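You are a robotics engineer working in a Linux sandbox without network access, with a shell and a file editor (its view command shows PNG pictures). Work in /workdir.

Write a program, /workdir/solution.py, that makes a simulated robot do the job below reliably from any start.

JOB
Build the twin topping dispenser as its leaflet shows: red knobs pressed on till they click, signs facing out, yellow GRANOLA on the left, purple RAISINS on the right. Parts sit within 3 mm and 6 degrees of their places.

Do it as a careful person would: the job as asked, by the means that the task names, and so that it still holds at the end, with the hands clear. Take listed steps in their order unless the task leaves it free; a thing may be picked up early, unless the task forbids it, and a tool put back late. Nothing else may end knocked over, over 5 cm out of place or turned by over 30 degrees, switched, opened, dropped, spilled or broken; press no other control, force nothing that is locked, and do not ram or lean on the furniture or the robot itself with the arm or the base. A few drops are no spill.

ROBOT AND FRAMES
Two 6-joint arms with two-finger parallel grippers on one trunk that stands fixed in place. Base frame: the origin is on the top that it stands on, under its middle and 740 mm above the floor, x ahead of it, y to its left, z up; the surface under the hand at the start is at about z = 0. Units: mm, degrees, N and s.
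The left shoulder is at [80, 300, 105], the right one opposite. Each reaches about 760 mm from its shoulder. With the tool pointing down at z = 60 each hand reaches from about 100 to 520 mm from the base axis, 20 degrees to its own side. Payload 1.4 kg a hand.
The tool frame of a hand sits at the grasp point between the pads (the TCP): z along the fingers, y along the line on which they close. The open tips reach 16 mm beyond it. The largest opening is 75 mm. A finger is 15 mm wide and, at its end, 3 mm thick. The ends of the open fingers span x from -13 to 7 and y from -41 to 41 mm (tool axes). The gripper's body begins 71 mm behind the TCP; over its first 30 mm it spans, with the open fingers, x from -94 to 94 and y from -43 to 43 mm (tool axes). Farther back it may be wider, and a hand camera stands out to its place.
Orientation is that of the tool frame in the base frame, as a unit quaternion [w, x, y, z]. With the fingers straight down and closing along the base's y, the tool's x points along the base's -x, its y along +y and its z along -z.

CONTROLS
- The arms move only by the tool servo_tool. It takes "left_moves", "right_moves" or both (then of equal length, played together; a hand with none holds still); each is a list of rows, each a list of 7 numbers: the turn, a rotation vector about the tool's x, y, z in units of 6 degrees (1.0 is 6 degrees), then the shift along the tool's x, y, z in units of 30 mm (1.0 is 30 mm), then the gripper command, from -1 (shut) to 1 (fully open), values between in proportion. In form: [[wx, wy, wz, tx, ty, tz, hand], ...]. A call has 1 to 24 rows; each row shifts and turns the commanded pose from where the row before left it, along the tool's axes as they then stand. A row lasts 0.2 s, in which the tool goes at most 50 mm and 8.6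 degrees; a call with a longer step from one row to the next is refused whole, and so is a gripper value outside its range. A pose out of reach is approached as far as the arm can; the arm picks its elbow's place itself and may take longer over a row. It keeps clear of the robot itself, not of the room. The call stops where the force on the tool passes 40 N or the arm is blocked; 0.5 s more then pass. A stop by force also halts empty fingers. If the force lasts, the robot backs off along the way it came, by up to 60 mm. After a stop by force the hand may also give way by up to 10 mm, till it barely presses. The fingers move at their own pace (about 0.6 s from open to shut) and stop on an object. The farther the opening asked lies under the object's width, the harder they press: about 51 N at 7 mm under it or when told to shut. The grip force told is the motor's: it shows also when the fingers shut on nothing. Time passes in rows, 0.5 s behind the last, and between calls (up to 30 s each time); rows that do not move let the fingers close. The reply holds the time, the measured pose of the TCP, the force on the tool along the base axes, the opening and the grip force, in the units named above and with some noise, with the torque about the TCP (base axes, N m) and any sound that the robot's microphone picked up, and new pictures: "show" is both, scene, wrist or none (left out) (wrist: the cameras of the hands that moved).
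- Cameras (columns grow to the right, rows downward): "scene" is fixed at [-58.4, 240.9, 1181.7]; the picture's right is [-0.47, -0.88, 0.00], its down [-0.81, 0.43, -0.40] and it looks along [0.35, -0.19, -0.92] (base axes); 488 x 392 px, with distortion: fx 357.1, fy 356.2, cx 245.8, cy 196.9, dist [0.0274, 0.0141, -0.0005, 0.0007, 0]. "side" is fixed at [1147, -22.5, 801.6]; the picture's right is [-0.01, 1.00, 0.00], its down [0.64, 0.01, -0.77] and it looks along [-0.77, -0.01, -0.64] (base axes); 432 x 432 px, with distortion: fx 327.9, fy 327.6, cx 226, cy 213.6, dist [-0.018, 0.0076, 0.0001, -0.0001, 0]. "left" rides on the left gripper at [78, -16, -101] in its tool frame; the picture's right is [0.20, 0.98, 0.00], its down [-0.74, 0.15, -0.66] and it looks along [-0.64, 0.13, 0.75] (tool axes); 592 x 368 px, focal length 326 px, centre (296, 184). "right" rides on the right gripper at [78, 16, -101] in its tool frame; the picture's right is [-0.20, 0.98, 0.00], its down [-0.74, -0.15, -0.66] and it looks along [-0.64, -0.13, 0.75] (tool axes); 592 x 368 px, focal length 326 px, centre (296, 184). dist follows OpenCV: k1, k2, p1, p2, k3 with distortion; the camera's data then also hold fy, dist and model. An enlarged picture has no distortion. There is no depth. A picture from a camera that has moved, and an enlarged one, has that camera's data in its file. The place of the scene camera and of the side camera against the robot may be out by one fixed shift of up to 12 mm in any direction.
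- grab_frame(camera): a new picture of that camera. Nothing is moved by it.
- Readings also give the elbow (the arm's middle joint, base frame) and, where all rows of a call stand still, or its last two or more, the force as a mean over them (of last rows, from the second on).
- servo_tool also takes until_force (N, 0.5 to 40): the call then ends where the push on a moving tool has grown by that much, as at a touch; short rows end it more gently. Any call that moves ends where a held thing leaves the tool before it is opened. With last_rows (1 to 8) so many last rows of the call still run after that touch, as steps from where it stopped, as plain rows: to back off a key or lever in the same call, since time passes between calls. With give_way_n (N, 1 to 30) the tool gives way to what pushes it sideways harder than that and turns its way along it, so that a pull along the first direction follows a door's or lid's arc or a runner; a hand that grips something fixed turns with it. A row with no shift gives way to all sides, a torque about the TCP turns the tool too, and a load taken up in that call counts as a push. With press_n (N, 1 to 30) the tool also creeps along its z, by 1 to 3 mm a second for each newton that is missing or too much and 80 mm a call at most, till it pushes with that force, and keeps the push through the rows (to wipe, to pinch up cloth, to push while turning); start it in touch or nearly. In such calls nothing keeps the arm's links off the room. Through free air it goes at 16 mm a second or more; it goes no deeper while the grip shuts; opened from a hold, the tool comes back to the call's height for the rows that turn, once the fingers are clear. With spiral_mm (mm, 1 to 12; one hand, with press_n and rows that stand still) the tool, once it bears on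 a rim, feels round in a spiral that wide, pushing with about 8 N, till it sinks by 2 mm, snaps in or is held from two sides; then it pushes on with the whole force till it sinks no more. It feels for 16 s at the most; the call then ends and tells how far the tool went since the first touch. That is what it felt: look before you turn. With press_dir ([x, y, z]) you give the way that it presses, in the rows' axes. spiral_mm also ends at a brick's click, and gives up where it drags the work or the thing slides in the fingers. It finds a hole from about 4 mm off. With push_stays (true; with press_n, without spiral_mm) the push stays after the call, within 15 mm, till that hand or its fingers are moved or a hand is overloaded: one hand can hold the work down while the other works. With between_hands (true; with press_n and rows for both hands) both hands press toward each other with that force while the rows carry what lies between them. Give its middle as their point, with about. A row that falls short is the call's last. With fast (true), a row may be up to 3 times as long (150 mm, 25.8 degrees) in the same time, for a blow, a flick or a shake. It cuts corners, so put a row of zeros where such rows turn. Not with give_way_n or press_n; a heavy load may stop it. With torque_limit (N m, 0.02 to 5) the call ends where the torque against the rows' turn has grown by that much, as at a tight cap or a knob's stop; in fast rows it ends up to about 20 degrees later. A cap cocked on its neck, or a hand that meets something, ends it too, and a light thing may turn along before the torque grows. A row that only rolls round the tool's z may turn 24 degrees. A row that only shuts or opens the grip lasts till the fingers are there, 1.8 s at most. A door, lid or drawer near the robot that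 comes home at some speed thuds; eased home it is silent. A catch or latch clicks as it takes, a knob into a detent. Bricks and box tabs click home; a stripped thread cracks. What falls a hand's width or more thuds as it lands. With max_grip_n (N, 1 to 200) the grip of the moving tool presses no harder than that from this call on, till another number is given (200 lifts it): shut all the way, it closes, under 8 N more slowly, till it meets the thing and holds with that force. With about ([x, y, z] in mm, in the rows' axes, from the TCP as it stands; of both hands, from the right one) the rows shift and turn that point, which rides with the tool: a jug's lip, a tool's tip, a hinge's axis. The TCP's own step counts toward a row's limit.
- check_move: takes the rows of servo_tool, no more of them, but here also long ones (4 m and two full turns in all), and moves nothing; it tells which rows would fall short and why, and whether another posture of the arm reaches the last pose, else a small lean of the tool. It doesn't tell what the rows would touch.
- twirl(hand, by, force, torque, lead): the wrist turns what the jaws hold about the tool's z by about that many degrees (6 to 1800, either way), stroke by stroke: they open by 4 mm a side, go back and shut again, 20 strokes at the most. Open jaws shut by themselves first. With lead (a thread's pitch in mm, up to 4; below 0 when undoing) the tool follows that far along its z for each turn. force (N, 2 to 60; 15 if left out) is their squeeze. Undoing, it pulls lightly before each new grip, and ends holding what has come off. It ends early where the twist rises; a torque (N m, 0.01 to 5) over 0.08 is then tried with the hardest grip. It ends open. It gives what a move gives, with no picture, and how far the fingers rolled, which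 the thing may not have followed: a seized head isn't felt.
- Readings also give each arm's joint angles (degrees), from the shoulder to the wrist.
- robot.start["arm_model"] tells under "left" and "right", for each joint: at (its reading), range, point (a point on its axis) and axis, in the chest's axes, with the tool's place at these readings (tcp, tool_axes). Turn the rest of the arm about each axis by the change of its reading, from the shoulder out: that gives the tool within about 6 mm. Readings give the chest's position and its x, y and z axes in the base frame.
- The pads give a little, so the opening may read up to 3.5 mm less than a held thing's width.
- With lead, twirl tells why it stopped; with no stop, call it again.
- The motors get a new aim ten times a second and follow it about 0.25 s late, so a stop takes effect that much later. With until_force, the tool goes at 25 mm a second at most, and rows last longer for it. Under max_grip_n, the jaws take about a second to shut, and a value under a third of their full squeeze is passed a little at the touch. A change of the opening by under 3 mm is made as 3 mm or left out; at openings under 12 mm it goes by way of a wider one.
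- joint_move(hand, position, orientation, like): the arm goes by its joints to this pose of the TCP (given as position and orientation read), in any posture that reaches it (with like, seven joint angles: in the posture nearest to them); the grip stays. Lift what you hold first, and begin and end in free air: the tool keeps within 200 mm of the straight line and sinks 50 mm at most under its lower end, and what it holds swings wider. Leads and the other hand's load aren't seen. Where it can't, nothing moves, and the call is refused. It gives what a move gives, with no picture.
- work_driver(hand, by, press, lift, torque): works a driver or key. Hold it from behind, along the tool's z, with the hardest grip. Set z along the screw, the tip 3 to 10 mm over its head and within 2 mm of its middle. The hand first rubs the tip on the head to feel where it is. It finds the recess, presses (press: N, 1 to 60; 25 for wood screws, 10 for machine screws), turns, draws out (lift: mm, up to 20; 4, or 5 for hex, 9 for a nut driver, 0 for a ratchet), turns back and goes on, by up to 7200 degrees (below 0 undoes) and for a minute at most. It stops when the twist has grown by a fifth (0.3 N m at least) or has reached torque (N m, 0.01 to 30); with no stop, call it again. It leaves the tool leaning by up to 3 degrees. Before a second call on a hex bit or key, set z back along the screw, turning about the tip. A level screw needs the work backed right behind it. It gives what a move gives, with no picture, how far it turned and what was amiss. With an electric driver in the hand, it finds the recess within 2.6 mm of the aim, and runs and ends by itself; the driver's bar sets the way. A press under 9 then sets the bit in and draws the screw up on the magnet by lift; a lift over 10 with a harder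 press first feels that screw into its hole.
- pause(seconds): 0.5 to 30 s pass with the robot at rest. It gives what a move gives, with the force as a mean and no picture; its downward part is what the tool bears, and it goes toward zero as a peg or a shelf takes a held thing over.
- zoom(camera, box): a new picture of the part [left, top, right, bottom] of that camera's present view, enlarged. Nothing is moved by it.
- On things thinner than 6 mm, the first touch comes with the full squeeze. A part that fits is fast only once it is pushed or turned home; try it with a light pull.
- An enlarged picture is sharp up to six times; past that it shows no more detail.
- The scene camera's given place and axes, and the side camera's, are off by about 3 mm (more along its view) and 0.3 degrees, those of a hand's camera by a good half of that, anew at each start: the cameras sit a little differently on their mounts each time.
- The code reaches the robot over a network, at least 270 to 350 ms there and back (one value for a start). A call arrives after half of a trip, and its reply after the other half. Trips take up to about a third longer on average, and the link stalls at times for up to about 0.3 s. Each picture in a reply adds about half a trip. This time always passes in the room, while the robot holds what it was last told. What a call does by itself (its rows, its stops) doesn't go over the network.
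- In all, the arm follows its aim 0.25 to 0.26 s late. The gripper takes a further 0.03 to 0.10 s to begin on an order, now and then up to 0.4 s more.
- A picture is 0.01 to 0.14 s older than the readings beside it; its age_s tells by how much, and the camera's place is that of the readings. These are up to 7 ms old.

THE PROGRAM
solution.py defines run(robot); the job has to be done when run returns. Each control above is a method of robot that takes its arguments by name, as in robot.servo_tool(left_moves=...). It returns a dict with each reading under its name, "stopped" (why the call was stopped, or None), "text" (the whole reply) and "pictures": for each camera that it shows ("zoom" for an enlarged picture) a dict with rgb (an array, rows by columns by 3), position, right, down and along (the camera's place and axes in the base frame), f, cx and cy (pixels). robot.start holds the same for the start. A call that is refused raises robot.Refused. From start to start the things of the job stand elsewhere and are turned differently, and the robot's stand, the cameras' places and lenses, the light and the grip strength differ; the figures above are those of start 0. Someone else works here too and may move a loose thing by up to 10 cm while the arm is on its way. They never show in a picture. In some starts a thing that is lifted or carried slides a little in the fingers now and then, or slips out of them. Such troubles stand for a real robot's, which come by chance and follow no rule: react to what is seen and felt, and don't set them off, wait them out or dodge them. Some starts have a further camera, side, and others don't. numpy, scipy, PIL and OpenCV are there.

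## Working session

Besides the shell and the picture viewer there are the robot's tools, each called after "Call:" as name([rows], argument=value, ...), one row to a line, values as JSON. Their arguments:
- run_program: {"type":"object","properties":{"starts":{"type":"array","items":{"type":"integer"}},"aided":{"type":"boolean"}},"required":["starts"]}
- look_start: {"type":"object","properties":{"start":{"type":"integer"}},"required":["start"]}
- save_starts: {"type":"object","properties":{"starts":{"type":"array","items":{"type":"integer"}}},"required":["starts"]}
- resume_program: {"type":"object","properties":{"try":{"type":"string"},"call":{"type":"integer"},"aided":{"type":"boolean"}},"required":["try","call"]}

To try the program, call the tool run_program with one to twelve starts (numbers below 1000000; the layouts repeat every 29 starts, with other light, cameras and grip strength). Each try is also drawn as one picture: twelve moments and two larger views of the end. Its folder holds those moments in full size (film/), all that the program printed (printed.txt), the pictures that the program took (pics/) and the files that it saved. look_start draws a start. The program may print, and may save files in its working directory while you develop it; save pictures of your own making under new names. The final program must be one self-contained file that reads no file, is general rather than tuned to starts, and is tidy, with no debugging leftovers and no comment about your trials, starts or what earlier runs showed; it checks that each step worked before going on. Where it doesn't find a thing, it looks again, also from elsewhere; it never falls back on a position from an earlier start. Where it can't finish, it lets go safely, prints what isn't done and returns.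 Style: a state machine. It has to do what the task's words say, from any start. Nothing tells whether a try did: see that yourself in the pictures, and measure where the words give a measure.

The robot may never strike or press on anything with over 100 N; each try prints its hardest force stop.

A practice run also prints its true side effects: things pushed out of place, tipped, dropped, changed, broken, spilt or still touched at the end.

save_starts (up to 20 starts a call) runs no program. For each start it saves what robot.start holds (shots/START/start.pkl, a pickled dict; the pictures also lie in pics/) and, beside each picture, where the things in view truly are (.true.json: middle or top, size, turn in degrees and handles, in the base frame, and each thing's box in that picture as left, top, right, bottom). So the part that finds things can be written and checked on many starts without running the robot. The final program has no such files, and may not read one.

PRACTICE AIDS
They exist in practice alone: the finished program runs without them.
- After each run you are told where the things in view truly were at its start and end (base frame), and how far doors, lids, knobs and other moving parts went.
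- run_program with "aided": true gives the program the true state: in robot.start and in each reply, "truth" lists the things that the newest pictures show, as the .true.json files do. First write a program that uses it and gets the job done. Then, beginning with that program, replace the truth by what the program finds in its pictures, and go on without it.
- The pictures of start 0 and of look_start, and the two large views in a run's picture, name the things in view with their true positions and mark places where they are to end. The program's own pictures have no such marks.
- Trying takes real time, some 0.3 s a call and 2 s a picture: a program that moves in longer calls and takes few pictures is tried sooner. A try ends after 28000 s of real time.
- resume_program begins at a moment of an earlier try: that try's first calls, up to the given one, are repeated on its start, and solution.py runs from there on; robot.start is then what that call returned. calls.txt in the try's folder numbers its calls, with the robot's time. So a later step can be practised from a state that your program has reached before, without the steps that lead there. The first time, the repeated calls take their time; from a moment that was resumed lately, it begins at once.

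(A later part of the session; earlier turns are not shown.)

```bash
cd /workdir && cat src/j_job.py
```

```text
# ---------------------------------------------------------------- the job

ASIDE = np.array([135.0, 12, 35, 10, 0, 0])
HOME = np.array([60.0, -15, 68, 55, 0, 0])
CRAMPED, PATIENCE, MISHAPS = 14.0, 160, 16
LETTERED, BLOCKED = 2.2, 7.0
WALLWARD = 2.5 * Y
SWAY = 7 * turns(Z, 8)[:, :2, 0]
PROBES = ((0, 0), (0, 0), (1.1, 0.6), (-1.1, -0.6), (-1.1, 1.1), (1.1, -1.1), (2, 0), (-2, 0), (0, 2), (0, -2))


def outward(arm, q):
    return q * (SIDE[arm.name], 1, 1, 1, 1, 1)


class Job:
    """The state machine: each state does one step, checks it and gives the state that comes next."""

    def __init__(self, robot):
        self.rig = Rig(robot)
        self.bench = Bench(self.rig)
        self.sight = Sight(self.bench)
        self.arms = list(self.rig.arms.values())
        self.state, self.move, self.station, self.hold = self.wake, None, None, None
        self.calibrated, self.stage, self.probes, self.most, self.idle, self.mishaps, self.fumbles = False, 0, 0, 0, 0, 0, 0
        self.blind_spots, self.reviews, self.presses, self.weight, self.misreads, self.snaps = [], 0, 0, 0, 0, np.inf

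    def step(self):
        placed = sum(t.station is not None for t in self.bench.things) if self.state == self.choose else 0
        if placed > self.most:
            self.most, self.idle, self.mishaps, self.bench.taboo = placed, 0, 0, []
        self.idle += 1
        if self.idle > PATIENCE or self.mishaps > MISHAPS:
            self.state = self.give_up
        if self.snapped and self.state != self.recover:
            self.state = self.leave_knob
        try:
            self.state = self.state()
        except Exception as setback:
            self.note(setback)
            self.state = self.recover

    def note(self, setback):
        print(f"{self.state.__name__}: {setback}")
        self.trouble, self.mishaps, self.fumbles = setback, self.mishaps + 1, self.fumbles + 1
        if not isinstance(setback, Lost) and self.state in (self.approach, self.grasp, self.carry, self.set_down, self.line_up,
                                                            self.insert, self.withdraw, self.shove):
            self.bench.taboo.append((self.move.arm, self.move.arm.goal))

    @property
    def carrier(self):
        return next((arm for arm in self.arms if arm.load is not None), None)

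    @property
    def snapped(self):
        return bool(self.carrier) and self.carrier.load.kind.name == "knob" and self.rig.snaps > self.snaps

    # -------- ways of moving

    def other(self, arm):
        return self.rig.arms[OTHER[arm.name]]

    def make_way(self, arm, postures):
        """Send the other arm home if it stands where this one has to go."""
        other = self.other(arm)
        balls = arm.balls(np.array(postures), WIDEST).reshape(-1, 4)
        for retreat in (HOME, ASIDE):
            if ball_gaps(balls, other.balls(other.q, other.gap)).min() < 55:
                self.travel(other, outward(other, retreat))

    def set_opening(self, arm, opening):
        """Have the fingers go to an opening with the next move, leaving a tight spot first."""
        before, room = arm.opening, ROOMY
        for arm.opening in np.linspace(before, opening, 5)[1:]:
            room = min(room, self.bench.room(arm, arm.goal[None])[0])
        if opening != before and room < 8:
            arm.opening = before
            self.travel(arm, lifted(arm.goal, VIA_POSTURES[1], 1))
        arm.opening = float(opening)

    def route(self, arm, goal):
        try:
            return self.bench.route(arm, goal)
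        except Setback:
            other = self.other(arm)
            self.rig.move({other: self.bench.route(other, outward(other, HOME))})
            return self.bench.route(arm, goal)

    def travel(self, arm, goal):
        self.rig.move({arm: self.route(arm, goal)})

    def posture(self, arm, tool):
        q = arm.solve(tool)
        if leeway(q) < 0:
            raise Setback(f"the {arm.name} arm doesn't reach")
        return q

    def arrive(self, arm, tool, check):
        """Travel to a pose, stopping a hand's width short of it to check that nothing has moved."""
        path = np.vstack([arm.goal, paced(arm, [arm.goal, *self.route(arm, self.posture(arm, tool))], 10)])
        left = np.linalg.norm(arm.frames(path)[:, 6, :3, 3] - tool[:3, 3], axis=1)
        stop = max(np.flatnonzero(left > 110), default=0)
        if stop:
            self.rig.move({arm: path[1:stop + 1]})
            self.rig.settle(arm, 3, 1)
        before = {t: t.pose for t in self.bench.things if t is not arm.load}
        check()
        if any(apart(pose, t.pose)[0] > 8 or apart(pose, t.pose)[1] > 10 for t, pose in before.items()):
            return False
        self.rig.move({arm: path[stop + 1:]}, 18)
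        return True

    def watch(self, arm, postures, points):
        """Let the other arm look at the points from across this arm's own line of sight."""
        other = self.other(arm)
        own_line = unit((arm.frames(postures[-1])[6] @ arm.camera.local)[:3, 3] - points.mean(0))
        q = self.bench.vantage(other, points, 220, 720,
                               lambda lines: -2 * (lines @ own_line) ** 2 - 1.5 * np.abs(lines[:, 2] - 0.35), postures)[1]
        if norm(q - other.goal) > 0.1:
            self.travel(other, q)
        self.make_way(arm, postures)

    def face(self, points, near, far, liking):
        """Bring the camera of whichever free arm does it best before the points. Gives that arm."""
        options = [(*self.bench.vantage(arm, points, near, far, liking), arm) for arm in self.arms if arm.load is None]
        cost, q, arm = min(options, key=lambda option: option[0])
        if np.isfinite(cost):
            self.set_opening(arm, WIDEST)
            self.travel(arm, q)
        return arm

    # -------- finding the parts

    def wake(self):
        self.rig.move({arm: [lifted(arm.q, VIA_POSTURES[0], 1), outward(arm, HOME), outward(arm, ASIDE)] for arm in self.arms})
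        return self.survey

    def survey(self):
        """With the arms out of the way, find the things that are new or no longer where they were."""
        for arm in self.arms:
            goal = outward(arm, ASIDE if arm.load is None else HOME)
            if norm(arm.goal - goal) > 1:
                self.travel(arm, goal)
        points = table_points(40)
        view = self.sight.overview = self.rig.panorama("scene", np.vstack([points, points[points[:, 0] > 500] + 260 * Z]), 0.8)
        if self.bench.things:
            fit = self.sight.follow_stand(self.sight.fit([view]))
            fit.undo()
            for thing in fit.things[:]:
                least = 0.3 if thing.kind.holds or thing.kind.name == "stand" else PRESENT
                if thing.parent is None and fit.seen[thing] > 12 and fit.support[thing] < least * thing.kind.clarity:
                    self.sight.forget(thing)
        self.sight.find(view)
        self.sight.fit([view]).accept()
        self.sight.chart()
        hidden = points[~view.shows(points + 15 * Z) & (ball_gaps(np.c_[points, np.full(len(points), 25)], FURNITURE) > 0)]
        near = hidden[np.argsort(np.linalg.norm(hidden - (250, 0, 0), axis=1))]
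        self.blind_spots = [t.middle * (1, 1, 0) for t in self.bench.lost] + list(near[:len(near) // 2]) + list(table_points(230))
        if self.carrier and not self.carrier.load.carried:
            self.carrier.load = None
        if not self.calibrated:
            return self.calibrate
        if self.carrier:
            return self.carry if self.carrier.load in self.bench.things and self.fumbles < 3 else self.lay_aside
        return self.choose

    def search(self):
        """Look for what is missing from close by: where it was, where the scene camera is blind, and then all over."""
        if not self.blind_spots:
            raise Setback(f"no {' and no '.join(self.sight.missing())} is to be seen")
        spot = self.blind_spots.pop(0)
        arm = self.face(spot + 45 * COMPASS + 15 * Z, 260, 480, lambda lines: 2 * lines[:, 2])
        view = self.rig.view(arm.name)
        self.sight.accept(self.sight.fit([view]))
        self.sight.find(view)
        self.sight.chart()
        spots = np.reshape(self.blind_spots, (-1, 3))
        seen = [k for k in unhidden(view, spots + 15 * Z, self.sight.hiders()) if norm(spots[k] - spot) < 130]
        self.blind_spots = list(np.delete(spots, seen, 0))
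        return self.choose

    def confirm(self):
        """Look from close by at a thing that so far was only seen from afar."""
        thing = next(t for t in self.bench.things if not t.proven)
        if thing.station is not None:
            return self.examine(thing, np.zeros(3))
        arm = self.face(apply(thing.pose, thing.shape.skin), 150 + thing.shape.radius, 320 + 2 * thing.shape.radius,
                        lambda lines: -2 * np.abs(lines[:, 2] - 0.7))
        if thing.fell:
            self.sight.reconsider(self.rig.view(arm.name), thing)
        self.sight.look(thing, arm)
        if not self.sight.convinces(thing):
            raise Lost(thing)
        thing.proven = True
        return self.choose

    def read_signs(self):
        """Tell the lettered face of each sign from the plain one."""
        sign = next(t for t in self.bench.things if t.unread)
        face = apply(sign.pose, np.array([(x, y, z) for x in (-18, 0, 18) for y in (-3, 3) for z in (16, 30)], float))
        arm = self.face(face, 130, 360, lambda lines: 8 * np.minimum(np.abs(lines @ sign.pose[:3, 1]), 0.65))
        self.sight.look(sign, arm)
        side, streaks = self.sight.lettering(arm.name, sign)
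        if streaks is None:
            self.misreads += 1
            if self.misreads < 4:
                return self.choose
            print(f"the {sign.kind.name} sign can't be read; its face toward the robot is taken for the front")
            side, streaks = -np.sign(sign.pose[:3, 1] @ (X - Z)), np.inf
        if (streaks > LETTERED) == (side > 0):
            sign.pose = sign.pose @ HALF_TURN
        sign.unread, self.misreads = False, 0
        return self.choose

    def calibrate(self):
        """Each arm learns where its hand truly is by looking at the things from postures that differ widely."""
        for arm in self.arms:
            near = sorted(self.bench.things, key=lambda t: norm(t.middle - arm.shoulder[:3, 3] - 250 * X))[:8]
            point, done = np.mean([t.middle for t in near], axis=0), []
            postures, eyes = self.bench.viewpoints(arm, point, 300, 600)
            postures = postures[(eyes[:, 2] > 230) & (np.abs(postures[:, 0]) < 100)][:400]
            postures = postures[(self.bench.room(arm, postures) > 35) & (arm.balls(postures, WIDEST)[:, :-LINK_COUNT, 2].min(1) > 150)]
            for _ in range(8):
                spread = [np.linalg.norm(postures - q, axis=1) for q in done] or [-np.linalg.norm(postures - lifted(postures, VIA_POSTURES[0], 1) * (1, 1, 1, 1, 0, 0), axis=1)]
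                best = np.argmax(np.min(spread, axis=0))
                self.travel(arm, postures[best])
                view = self.rig.view(arm.name)
                fit = self.sight.fit([view])
                if sum(fit.support[t] * fit.seen[t] for t in fit.things) > 0.3 * sum(fit.seen.values()) + 20:
                    self.sight.accept(fit)
                    done.append(postures[best])
                    for thing in [t for t in fit.things if fit.seen[t] > 15]:
                        self.sight.audit([view], thing)
                    self.sight.find(view)
                else:
                    fit.undo()
                postures = np.delete(postures, best, 0)
                if len(done) == 4:
                    break
            self.travel(arm, outward(arm, HOME))
        for camera in self.rig.fixed:
            view = self.rig.view(camera, self.sight.middles() + 60 * Z)
            self.sight.fit([view]).accept()
        self.sight.chart()
        self.calibrated = True
        return self.choose

    # -------- bringing a part

    def open_seats(self):
        """The kinds and stations of the first step that isn't done."""
        for step in STEPS:
            seats = [(name, k) for k, name in enumerate(step) if not any(t.station == k for t in self.bench.all(name))]
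            if seats:
                return seats
        return []

    def choose(self):
        self.bench.busy, self.fumbles = np.zeros((0, 3)), 0
        for thing in self.bench.things if self.bench.all("stand") else []:
            if thing.station is not None and thing.kind.name in ("pan", *BASES) and not self.sits(thing):
                return self.plan_shove(thing) if thing.kind.name == "pan" else self.examine(thing, np.zeros(3))
        seats = self.open_seats()
        if not seats and "stand" not in self.sight.missing():
            return self.review
        needed = {"stand", *(name for name, _ in seats)} if not self.blind_spots else {*STOCK} - {"leaflet", "rack"}
        if needed & {*self.sight.missing()}:
            return self.search
        if not all(t.proven for t in self.bench.things):
            return self.confirm
        if seats[0][0] in SIGNS and any(t.unread for t in self.bench.things):
            return self.read_signs
        rescue = seats == [("hopper", 0), ("hopper", 1)] and plan_rescue(self.bench)
        if rescue:
            self.move, self.station = rescue, None
            return self.approach if self.permitted(taking=True) else self.choose
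        moves = {(thing, station): plan_move(self.bench, thing, station)
                 for name, station in seats for thing in self.bench.all(name) if thing.station is None}

        def total(pair, foresee=False):
            """The cost of this move and of the one that is then left, for which the first part may be in the way."""
            later = [(t, s) for t, s in moves if t is not pair[0] and s != pair[1]]
            with self.bench.supposing(*pair):
                costs = [(plan_move(self.bench, *other) if foresee else moves[other]).cost for other in later]
            return min(moves[pair].cost, 999) + 0.99 * min(costs + [99]) - 0.5 * pair[0].relays * (len(moves) > 1)

        totals = {}
        for pair in sorted(moves, key=total):
            if total(pair) < min(totals.values(), default=np.inf) - 2:
                totals[pair] = total(pair, foresee=True)
        thing, self.station = min(totals, key=totals.get)
        self.move = moves[thing, self.station]
        return self.begin(lambda: plan_move(self.bench, thing, self.station), self.approach, self.choose)

    def begin(self, plan, onward, again):
        """Go on with the planned move, or first with one that makes room for it."""
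        thing = self.move.thing
        if self.move.cost > CRAMPED:
            clearing = plan_clearing(self.bench, plan, self.move.cost, thing, self.station)
            if clearing:
                self.move, self.station, onward = clearing, None, self.approach
        if not np.isfinite(self.move.cost) and thing.parent is self.bench.stand:
< truncated lines 305-404 >
...e.way[0]), self.check_load):
            return self.carry
        return self.line_up if seated else self.set_down

    def let_go(self, parent, pose):
        arm, thing, out = self.move.arm, self.move.thing, self.move.target.out
        arm.load, thing.station, self.snaps = None, self.move.target.station, np.inf
        thing.ride_on(parent, pose)
        self.sight.unsettle(thing)
        self.rig.grip(arm, spare(self.move.width, True))
        tool = arm.frames(arm.goal)[6]
        self.rig.line(arm, moved(tool, STAND_OFF * backward(tool, out)))

    def set_down(self):
        arm, thing = self.move.arm, self.move.thing
        self.rig.settle(arm, 1.5, 2)
        self.check_load()
        self.rig.line(arm, self.tool_at(np.zeros(3)))
        self.rig.settle(arm, 1.0, 1)
        pose = self.place(np.zeros(3))
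        thing.relays, thing.tumbled = thing.relays + 1, thing.tumbled and pose[2, 2] < 0.9
        self.let_go(None, moved(pose, (thing.pose - pose)[:3, 3] * (1, 1, 0)))
        self.sight.look(thing, arm)
        return self.choose

    def lose(self, arm):
        thing, arm.load = arm.load, None
        thing.ride_on(None, thing.pose)
        self.sight.forget(thing)

    def lay_aside(self):
        """Put down a part that can't be put in as it is held, and find it anew."""
        arm = self.carrier
        tool = plan_drop(self.bench, arm)
        self.travel(arm, self.posture(arm, moved(tool, STAND_OFF * Z)))
        self.rig.line(arm, tool)
        self.lose(arm)
        self.rig.grip(arm, spare(arm.gap))
        self.rig.line(arm, moved(tool, STAND_OFF * backward(tool)))
        return self.survey

    # -------- putting it in

    def miss(self, offset):
        """How far the leading end of the carried part is off an offset of its way, as a share of its play."""
        thing = self.move.thing
        place = thing.kind.twin(self.place(offset), thing.pose)
        error = apply(thing.pose, thing.kind.lead) - apply(place, thing.kind.lead)
        error = np.abs(error @ self.bench.stand.pose[:3, :3]).max(0)
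        return max((error / thing.kind.play).max(), apart(thing.pose, place)[1] / 3)

    def shortfall(self, offset):
        return (self.move.thing.pose - self.place(offset))[:3, 3] @ self.move.target.out

    def line_up(self):
        """Go to the next point of the way and correct by sight, most closely at the last one before the seat."""
        arm, thing, way = self.move.arm, self.move.thing, self.move.way
        last, offset = self.stage == len(way) - 3, way[self.stage]
        if last:
            offset = offset + self.aside()
        for within in (0.55, 0.65, 0.75, 0.85, 1.0, 1.5) if last else (3, 3, 3, 4):
            self.rig.line(arm, self.tool_at(offset))
            if arm.stray() > BLOCKED and self.stage:
                return self.withdraw
            self.rig.settle(arm, within * min(thing.kind.play), 2)
            self.check_load(afar=True)
            self.check_base()
            if self.miss(offset) < within:
                self.stage += not last
                return self.insert if last else self.line_up
        raise Setback(f"the {thing.kind.name} doesn't come into line")

    def check_base(self, nudged=False):
        """Make sure that the part on which the carried one is to sit is still in its own seat."""
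        base = self.bench.base_of(self.move.thing.kind, self.station)
        if base and base.kind.name in BASES and (nudged or not base.proven):
            base.pose = base.kind.twin(self.bench.seat(base.kind, base.station), base.pose)
            self.sight.unsettle(base)
            self.sight.look(base, self.move.arm, afar=True)
            base.proven = True
            if not nudged and not self.sits(base):
                raise Setback(f"the {base.kind.name} seems out of its seat")

    def aside(self):
        """After a miss, the part is tried a little off the line that the pictures give."""
        u, v = PROBES[self.probes]
        name = self.move.thing.kind.name
        return u * (0.8 if name in SIGNS else 1) * X + v * (Z if name == "knob" else 0.5 * Y if name in SIGNS else Y)

    def insert(self):
        """Go just inside the base part, and on if nothing holds the part back. A sign slides down the hopper's wall."""
        arm, name, way = self.move.arm, self.move.thing.kind.name, self.move.way
        inside = way[-2] + self.aside()
        if name in SIGNS:
            inside = inside + WALLWARD * min(1 + self.probes, 2)
            self.rig.line(arm, self.tool_at(inside + way[-3] - way[-2]), 6)
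        self.rig.line(arm, self.tool_at(inside), 6)
        self.rig.settle(arm, 1.2, 1)
        if name in SIGNS:
            self.check_base(nudged=True)
        elif self.shortfall(inside) > 1.8:
            self.check_load(afar=True)
        if self.shortfall(inside) > 2.8:
            return self.withdraw
        self.rig.line(arm, self.tool_at(way[-1]), 6)
        self.rig.settle(arm, 1.2, 3 if name in ("pan", "knob") else int(name not in SIGNS))
        return self.brace if name == "knob" else self.release

    def brace(self):
        """Hold the stand down with the free hand, if that gets there."""
        arm, other = self.move.arm, self.other(self.move.arm)
        self.set_opening(other, 0)
        self.hold, self.weight = None, 0
        for tool, tip, force in itertools.islice(plan_brace(self.bench, arm, arm.goal, self.station), 6):
            q = other.solve(tool)
            if not self.rig.allows(other, np.array([q, q - force * other.bend(q, tip)[:, 2]]), 0):
                continue
            try:
                route = self.bench.route(other, self.posture(other, moved(tool, STAND_OFF * Z)))
            except Setback:
                continue
            self.rig.move({other: route})
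            self.rig.settle(other, 2, 1)
            self.sight.look(self.bench.stand, other)
            self.rig.line(other, moved(tool, -2 * Z))
            self.hold = Push(other, tip)
            for share in (0.3, 0.7, 1):
                self.weight = share * force if self.rig.bear(self.hold, -share * force * Z) else self.weight
            break
        return self.press

    def press(self):
        """Push the knob harder and harder, swaying the push, till it snaps. The push slants down, which keeps the
        housing in its seat, and more so if nothing holds the stand; it is flattened where the robot won't go so low."""
        arm, knob, axes = self.move.arm, self.move.thing, self.bench.stand.pose[:3, :3]
        push, start = Push(arm, apply(knob.pose, (6 + 5 * self.presses) * Z)), self.shortfall(np.zeros(3))
        thrusts = [unit(axes @ (THRUST * (1, 1, slant))) for slant in (1.5, 1.2, 1, 0.85)[2 * (self.weight > 10):]]
        sways = [*SWAY / (1 + self.presses) @ [axes[:, 0], cross(axes[:, 0], thrusts[0])], np.zeros(3)]
        with contextlib.suppress(Setback):
            for force in np.arange(6, 43, 2.8):
                if not any(self.rig.bear(push, force * thrust, sways if force > 18 else ()) for thrust in thrusts) \
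                        or self.snapped or norm(arm.force) > 33 + self.presses or self.shortfall(np.zeros(3)) < start - 16:
                    break
        self.rig.relax(push)
        if self.hold:
            self.rig.relax(self.hold)
            self.rig.line(self.hold.arm, moved(self.hold.arm.frames(self.hold.rest)[6], STAND_OFF * Z))
        self.sight.unsettle(self.bench.stand)
        if self.snapped:
            return self.leave_knob
        self.presses += 1
        self.check_load(afar=True)
        if self.presses < 3:
            self.rig.line(arm, self.tool_at(self.move.way[-1]), 6)
            self.rig.settle(arm, 1.2, 3)
            return self.brace
        self.probes = len(PROBES) - 1
        return self.withdraw

    def leave_knob(self):
        """A knob that has snapped is never taken again, for its wheel would come with it."""
        with contextlib.suppress(Setback):
            self.sight.look(self.move.thing, self.move.arm, afar=True)
            self.rig.line(self.move.arm, self.tool_at(np.zeros(3)))
        self.let_go(self.bench.stand, self.place(np.zeros(3)))
        return self.choose

    def withdraw(self):
        """Take the part back, to try it a little aside."""
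        arm, way = self.move.arm, self.move.way
        if self.shortfall(way[self.stage]) > 2 and self.stage:
            self.stage -= 1
        arm.trim = 0.5 * arm.trim
        self.rig.line(arm, self.tool_at(way[self.stage]))
        if self.move.thing.kind.name in SIGNS:
            self.check_base(nudged=True)
        self.probes += 1
        if self.probes == len(PROBES):
            raise Setback(f"the {self.move.thing.kind.name} doesn't go in")
        return self.line_up

    def release(self):
        thing, stand = self.move.thing, self.bench.stand
        place = moved(self.bench.seat(thing.kind, self.station), stand.pose[:3, :3] @ np.minimum(self.move.way[-1], 0))
        self.let_go(stand, thing.kind.twin(place, thing.pose))
        return self.inspect

    def sits(self, thing):
        seat = self.bench.seat(thing.kind, thing.station)
        way, angle = apart(thing.kind.twin(thing.pose, seat), seat)
        return thing.stuck or (way < 7 and angle < 9 if thing.kind.name in SIGNS else way < 2.6 and angle < 4.5)

    def inspect(self):
        """Look whether the part sits; if that isn't plain, look again from another side."""
        arm, thing = self.move.arm, self.move.thing
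        thing.proven = False
        if self.sight.look(thing, arm, afar=True).evidence(thing) < 12 or not self.sits(thing):
            return self.examine(thing, unit(arm.camera.pose[:3, 3] - thing.middle))
        return self.judge(thing)

    def examine(self, thing, own_line):
        arm = self.face(apply(thing.pose, thing.shape.skin), 180, 450,
                        lambda lines: -2 * (lines @ own_line) ** 2 - 1.5 * np.abs(lines[:, 2] - 0.35))
        self.sight.unsettle(thing)
        self.sight.look(thing, arm, afar=True)
        return self.judge(thing)

    def judge(self, thing):
        """A part that doesn't sit is taken up again, but a pan that lies in its rails is pushed home."""
        seat = self.bench.seat(thing.kind, thing.station)
        error = twist(inv(seat) @ thing.kind.twin(thing.pose, seat))
        thing.proven = True
        if not self.sits(thing):
            if thing.kind.name != "pan" or np.abs(error[[0, 1, 2, 3, 5]]).max() > 2.5:
                thing.station = None
        return self.choose

    def shortness(self, pan):
        return -(inv(self.bench.seat(pan.kind, pan.station)) @ pan.pose)[1, 3]

    def plan_shove(self, pan):
        def plan():
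            return plan_push(self.bench, pan, pan.station, self.shortness(pan))

        self.move, self.station = plan(), pan.station
        return self.begin(plan, self.shove, self.choose)

    def shove(self):
        arm, pan, way = self.move.arm, self.move.thing, self.move.way
        tools = self.way_tools(self.move.hold)
        self.make_way(arm, [self.posture(arm, tools[1])])
        self.set_opening(arm, NARROWEST)
        if not self.arrive(arm, tools[0], lambda: self.sight.look(pan, arm)):
            return self.choose
        self.rig.settle(arm, 1.5, 2)
        self.sight.look(pan, arm)
        for offset in (way[1], way[-1] + 3 * Y):
            self.rig.line(arm, self.place(offset) @ self.move.hold, 6)
            self.rig.settle(arm, 1.5, 3)
        pan.pose = self.place(np.zeros(3))
        self.sight.unsettle(pan)
        for offset in (way[1], way[0]):
            self.rig.line(arm, self.place(offset) @ self.move.hold)
        return self.inspect

    # -------- setbacks and the end

    def back_off(self, arm):
        """Stop pressing on whatever holds the arm back, and come away from it: back along the trail, or else upward."""
        if arm.load is None and arm.gap > arm.opening + 1:
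            arm.opening = float(spare(arm.gap))
        trail, tool = np.array([*arm.trail, arm.q]), arm.frames(arm.q)[6]
        places = arm.reading_at(trail)[:, :3, 3]
        nearest = np.argmin(np.linalg.norm(places[:-1] - places[-1], axis=1)) if arm.trail else 0
        back = trail[nearest::-1]
        way = np.cumsum(np.linalg.norm(np.diff(places[nearest::-1], axis=0, prepend=places[-1:]), axis=1))
        free = self.bench.room(arm, back) > 6
        ways = [back[:np.argmax(np.r_[(way > least) & free | (way > 55 + least), True]) + 1] for least in (15, 45)] \
            + [arm.solve(moved(tool, 40 * out)[None]) for out in (Z, backward(tool))] + [[lifted(arm.q, VIA_POSTURES[1], 0.3)]]
        for way in [w for w in ways if np.isfinite(w).all()]:
            arm.goal, arm.trim = arm.q, np.zeros(6)
            try:
                self.rig.grip(arm, arm.opening)
                self.rig.move({arm: way}, CREEP, slack=25)
                break
            except Setback as setback:
                print(f"back_off: {setback}")
        arm.jolted = False

    def recover(self):
        arm, carrier = self.move.arm if self.move else None, self.carrier
        if carrier and carrier.gap < 1:
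            self.lose(carrier)
        elif self.snapped:
            return self.leave_knob
        elif isinstance(self.trouble, Lost):
            self.sight.forget(self.trouble.thing)
        for each in self.arms:
            each.trim = np.zeros(6)
            if each.jolted or each is arm and self.bench.room(each, each.q[None])[0] < 6:
                self.back_off(each)
        return self.survey

    def review(self):
        """Look over the parts that could have been nudged since they were put in."""
        self.reviews += 1
        for station in range(2):
            parts = [t for t in self.bench.things if t.station == station and t.kind.name in ("pan", "hopper", "cover")]
            front = -self.bench.stand.pose[:3, 1]
            arm = self.face(np.vstack([apply(t.pose, t.shape.skin[:12]) for t in parts]), 330, 650,
                            lambda lines: 2 * lines @ unit(front + 0.5 * Z))
            for thing in parts:
                self.sight.look(thing, arm, afar=True)
                if not self.sits(thing) and self.reviews < 3:
                    self.move, self.station = None, station
                    return self.examine(thing, unit(arm.camera.pose[:3, 3] - thing.middle))
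        return self.finish

    def give_up(self):
        seats = self.open_seats()
        print(f"not done: {', '.join(name for name, _ in seats)} and the steps that follow" if seats else "not checked to the end")
        for step in [self.lay_aside] * bool(self.carrier) + [self.finish]:
            try:
                step()
            except Exception as setback:
                self.note(setback)

    def finish(self):
        for arm in self.arms:
            self.travel(arm, outward(arm, HOME))


def run(robot):
    job = Job(robot)
    while job.state:
        job.step()
```

```bash
cd /workdir && sed -n 300,408p src/j_job.py
```

```text
        if self.move.cost > CRAMPED:
            clearing = plan_clearing(self.bench, plan, self.move.cost, thing, self.station)
            if clearing:
                self.move, self.station, onward = clearing, None, self.approach
        if not np.isfinite(self.move.cost) and thing.parent is self.bench.stand:
            print(f"the {thing.kind.name} may not sit well, and no hand gets at it")
            thing.station, thing.stuck = self.station, True
            return again
        if not np.isfinite(self.move.cost):
            thing.proven, thing.fell = False, True
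            raise Setback(f"no hand can bring the {thing.kind.name} to its place")
        return onward if self.permitted(onward == self.approach) else again

    def permitted(self, taking):
        move = self.move
        source = [moved(move.thing.pose, offset) @ move.hold for offset in LIFT[0, [0, -1]]]
        return self.allowed(self.way_tools(move.hold)) and (not taking or self.allowed(source))

    def way_tools(self, hold):
        return [self.place(offset) @ hold for offset in self.move.way]

    def allowed(self, tools):
        """Ask the robot about poses of the hand, and about some around the last; what it refuses is shunned."""
        arm, margin = self.move.arm, max(6 - len(self.bench.taboo) // 2, 0)
        postures = arm.solve(np.array([*tools, *(moved(tools[-1], margin * step) for step in (X, Y, -X, -Y, -Z))]))
        if self.rig.allows(arm, postures[leeway(postures) > -9], spare(self.move.width)):
            return True
        self.bench.taboo.append((arm, postures[len(tools) - 1]))
        return False

    def approach(self):
        arm, thing = self.move.arm, self.move.thing
        tool = thing.pose @ self.move.hold
        self.make_way(arm, [self.posture(arm, tool)])
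        self.set_opening(arm, spare(self.move.width))
        if not self.arrive(arm, moved(tool, STAND_OFF * backward(tool)), lambda: self.sight.look(thing, arm)):
            return self.choose
        self.rig.settle(arm, 2, 1)
        self.sight.look(thing, arm)
        way, angle = apart(tool, thing.pose @ self.move.hold)
        return self.grasp if way < 10 and angle < 10 else self.choose

    def grasp(self):
        arm, thing, hold = self.move.arm, self.move.thing, self.move.hold
        tool, thing.handled = thing.pose @ hold, True
        self.rig.line(arm, moved(tool, 16 * backward(tool)))
        self.rig.line(arm, tool)
        if arm.lag() > 6:
            raise Setback("the fingers met something")
        self.rig.settle(arm, 1.0, 2)
        self.rig.grip(arm, 0)
        miss = twist(shift(-PAD) @ inv(arm.hand.pose) @ thing.pose @ hold @ shift(PAD)) * (0, 1, 0, 1, 0, 1)
        gap = arm.gap
        if gap < 0.5 or not -4 < gap + 1.5 - self.move.width < 6.5:
            self.rig.grip(arm, spare(max(gap, self.move.width)))
            raise Setback(f"the fingers shut to {gap} mm")
        self.move.width = max(self.move.width, gap + 1.5)
        arm.load, lift = thing, LIFT[0, 0] if thing.parent is None else self.bench.stand.pose[:3, :3] @ thing.kind.ways[0, -3]
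        thing.station, thing.stuck = None, False
        thing.ride_on(arm.hand, arm.hand.pose @ shift(PAD) @ untwist(miss) @ shift(-PAD) @ inv(hold))
        self.sight.unsettle(thing)
        self.rig.line(arm, moved(tool, lift))
        return self.carry

    def check_load(self, afar=False):
        arm = self.carrier
        if abs(arm.gap + 1.5 - self.move.width) > 7:
            raise Lost(arm.load)
        before = arm.load.local
        self.sight.look(arm.load, arm, afar)
        if apart(before, arm.load.local)[1] > 60:
            raise Setback(f"the {arm.load.kind.name} is held the other way round")

    def place(self, offset):
        """Where the carried part is to be at an offset of its way."""
        site = self.move.target
        if site.station is None:
            return moved(site.pose @ self.move.twin, offset)
        return moved(self.bench.seat(site.thing.kind, site.station) @ self.move.twin, self.bench.stand.pose[:3, :3] @ offset)

    def tool_at(self, offset):
        return self.place(offset) @ inv(self.move.thing.local)

    def carry(self):
        arm, thing = self.carrier, self.carrier.load
        self.check_load()
        base = self.bench.base_of(thing.kind, self.station) if thing.kind.base in BASES else None
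        if (thing.kind.name, self.station) not in self.open_seats() or base and not self.sits(base):
            self.station = None
        move = plan_move(self.bench, thing, self.station, arm, self.move.width, self.move.cost + 3)
        if not np.isfinite(move.cost):
            return self.lay_aside
        self.move = move
        if not self.allowed(self.way_tools(inv(thing.local))):
            return self.carry
        self.stage, self.probes, self.presses, self.snaps = 0, 0, 0, self.rig.snaps
        postures, seated = [self.posture(arm, self.tool_at(offset)) for offset in self.move.way[:-2]], self.move.target.station is not None
        if seated:
            self.watch(arm, postures, apply(self.place(self.move.way[-3]), thing.shape.skin))
        else:
            self.make_way(arm, postures)
        way, angle = apart(thing.pose, self.place(self.move.way[-3]))
        if seated and way < 15 and angle < 15:
            self.stage = len(self.move.way) - 3
        elif not self.arrive(arm, self.tool_at(self.move.way[0]), self.check_load):
            return self.carry
        return self.line_up if seated else self.set_down

    def let_go(self, parent, pose):
```

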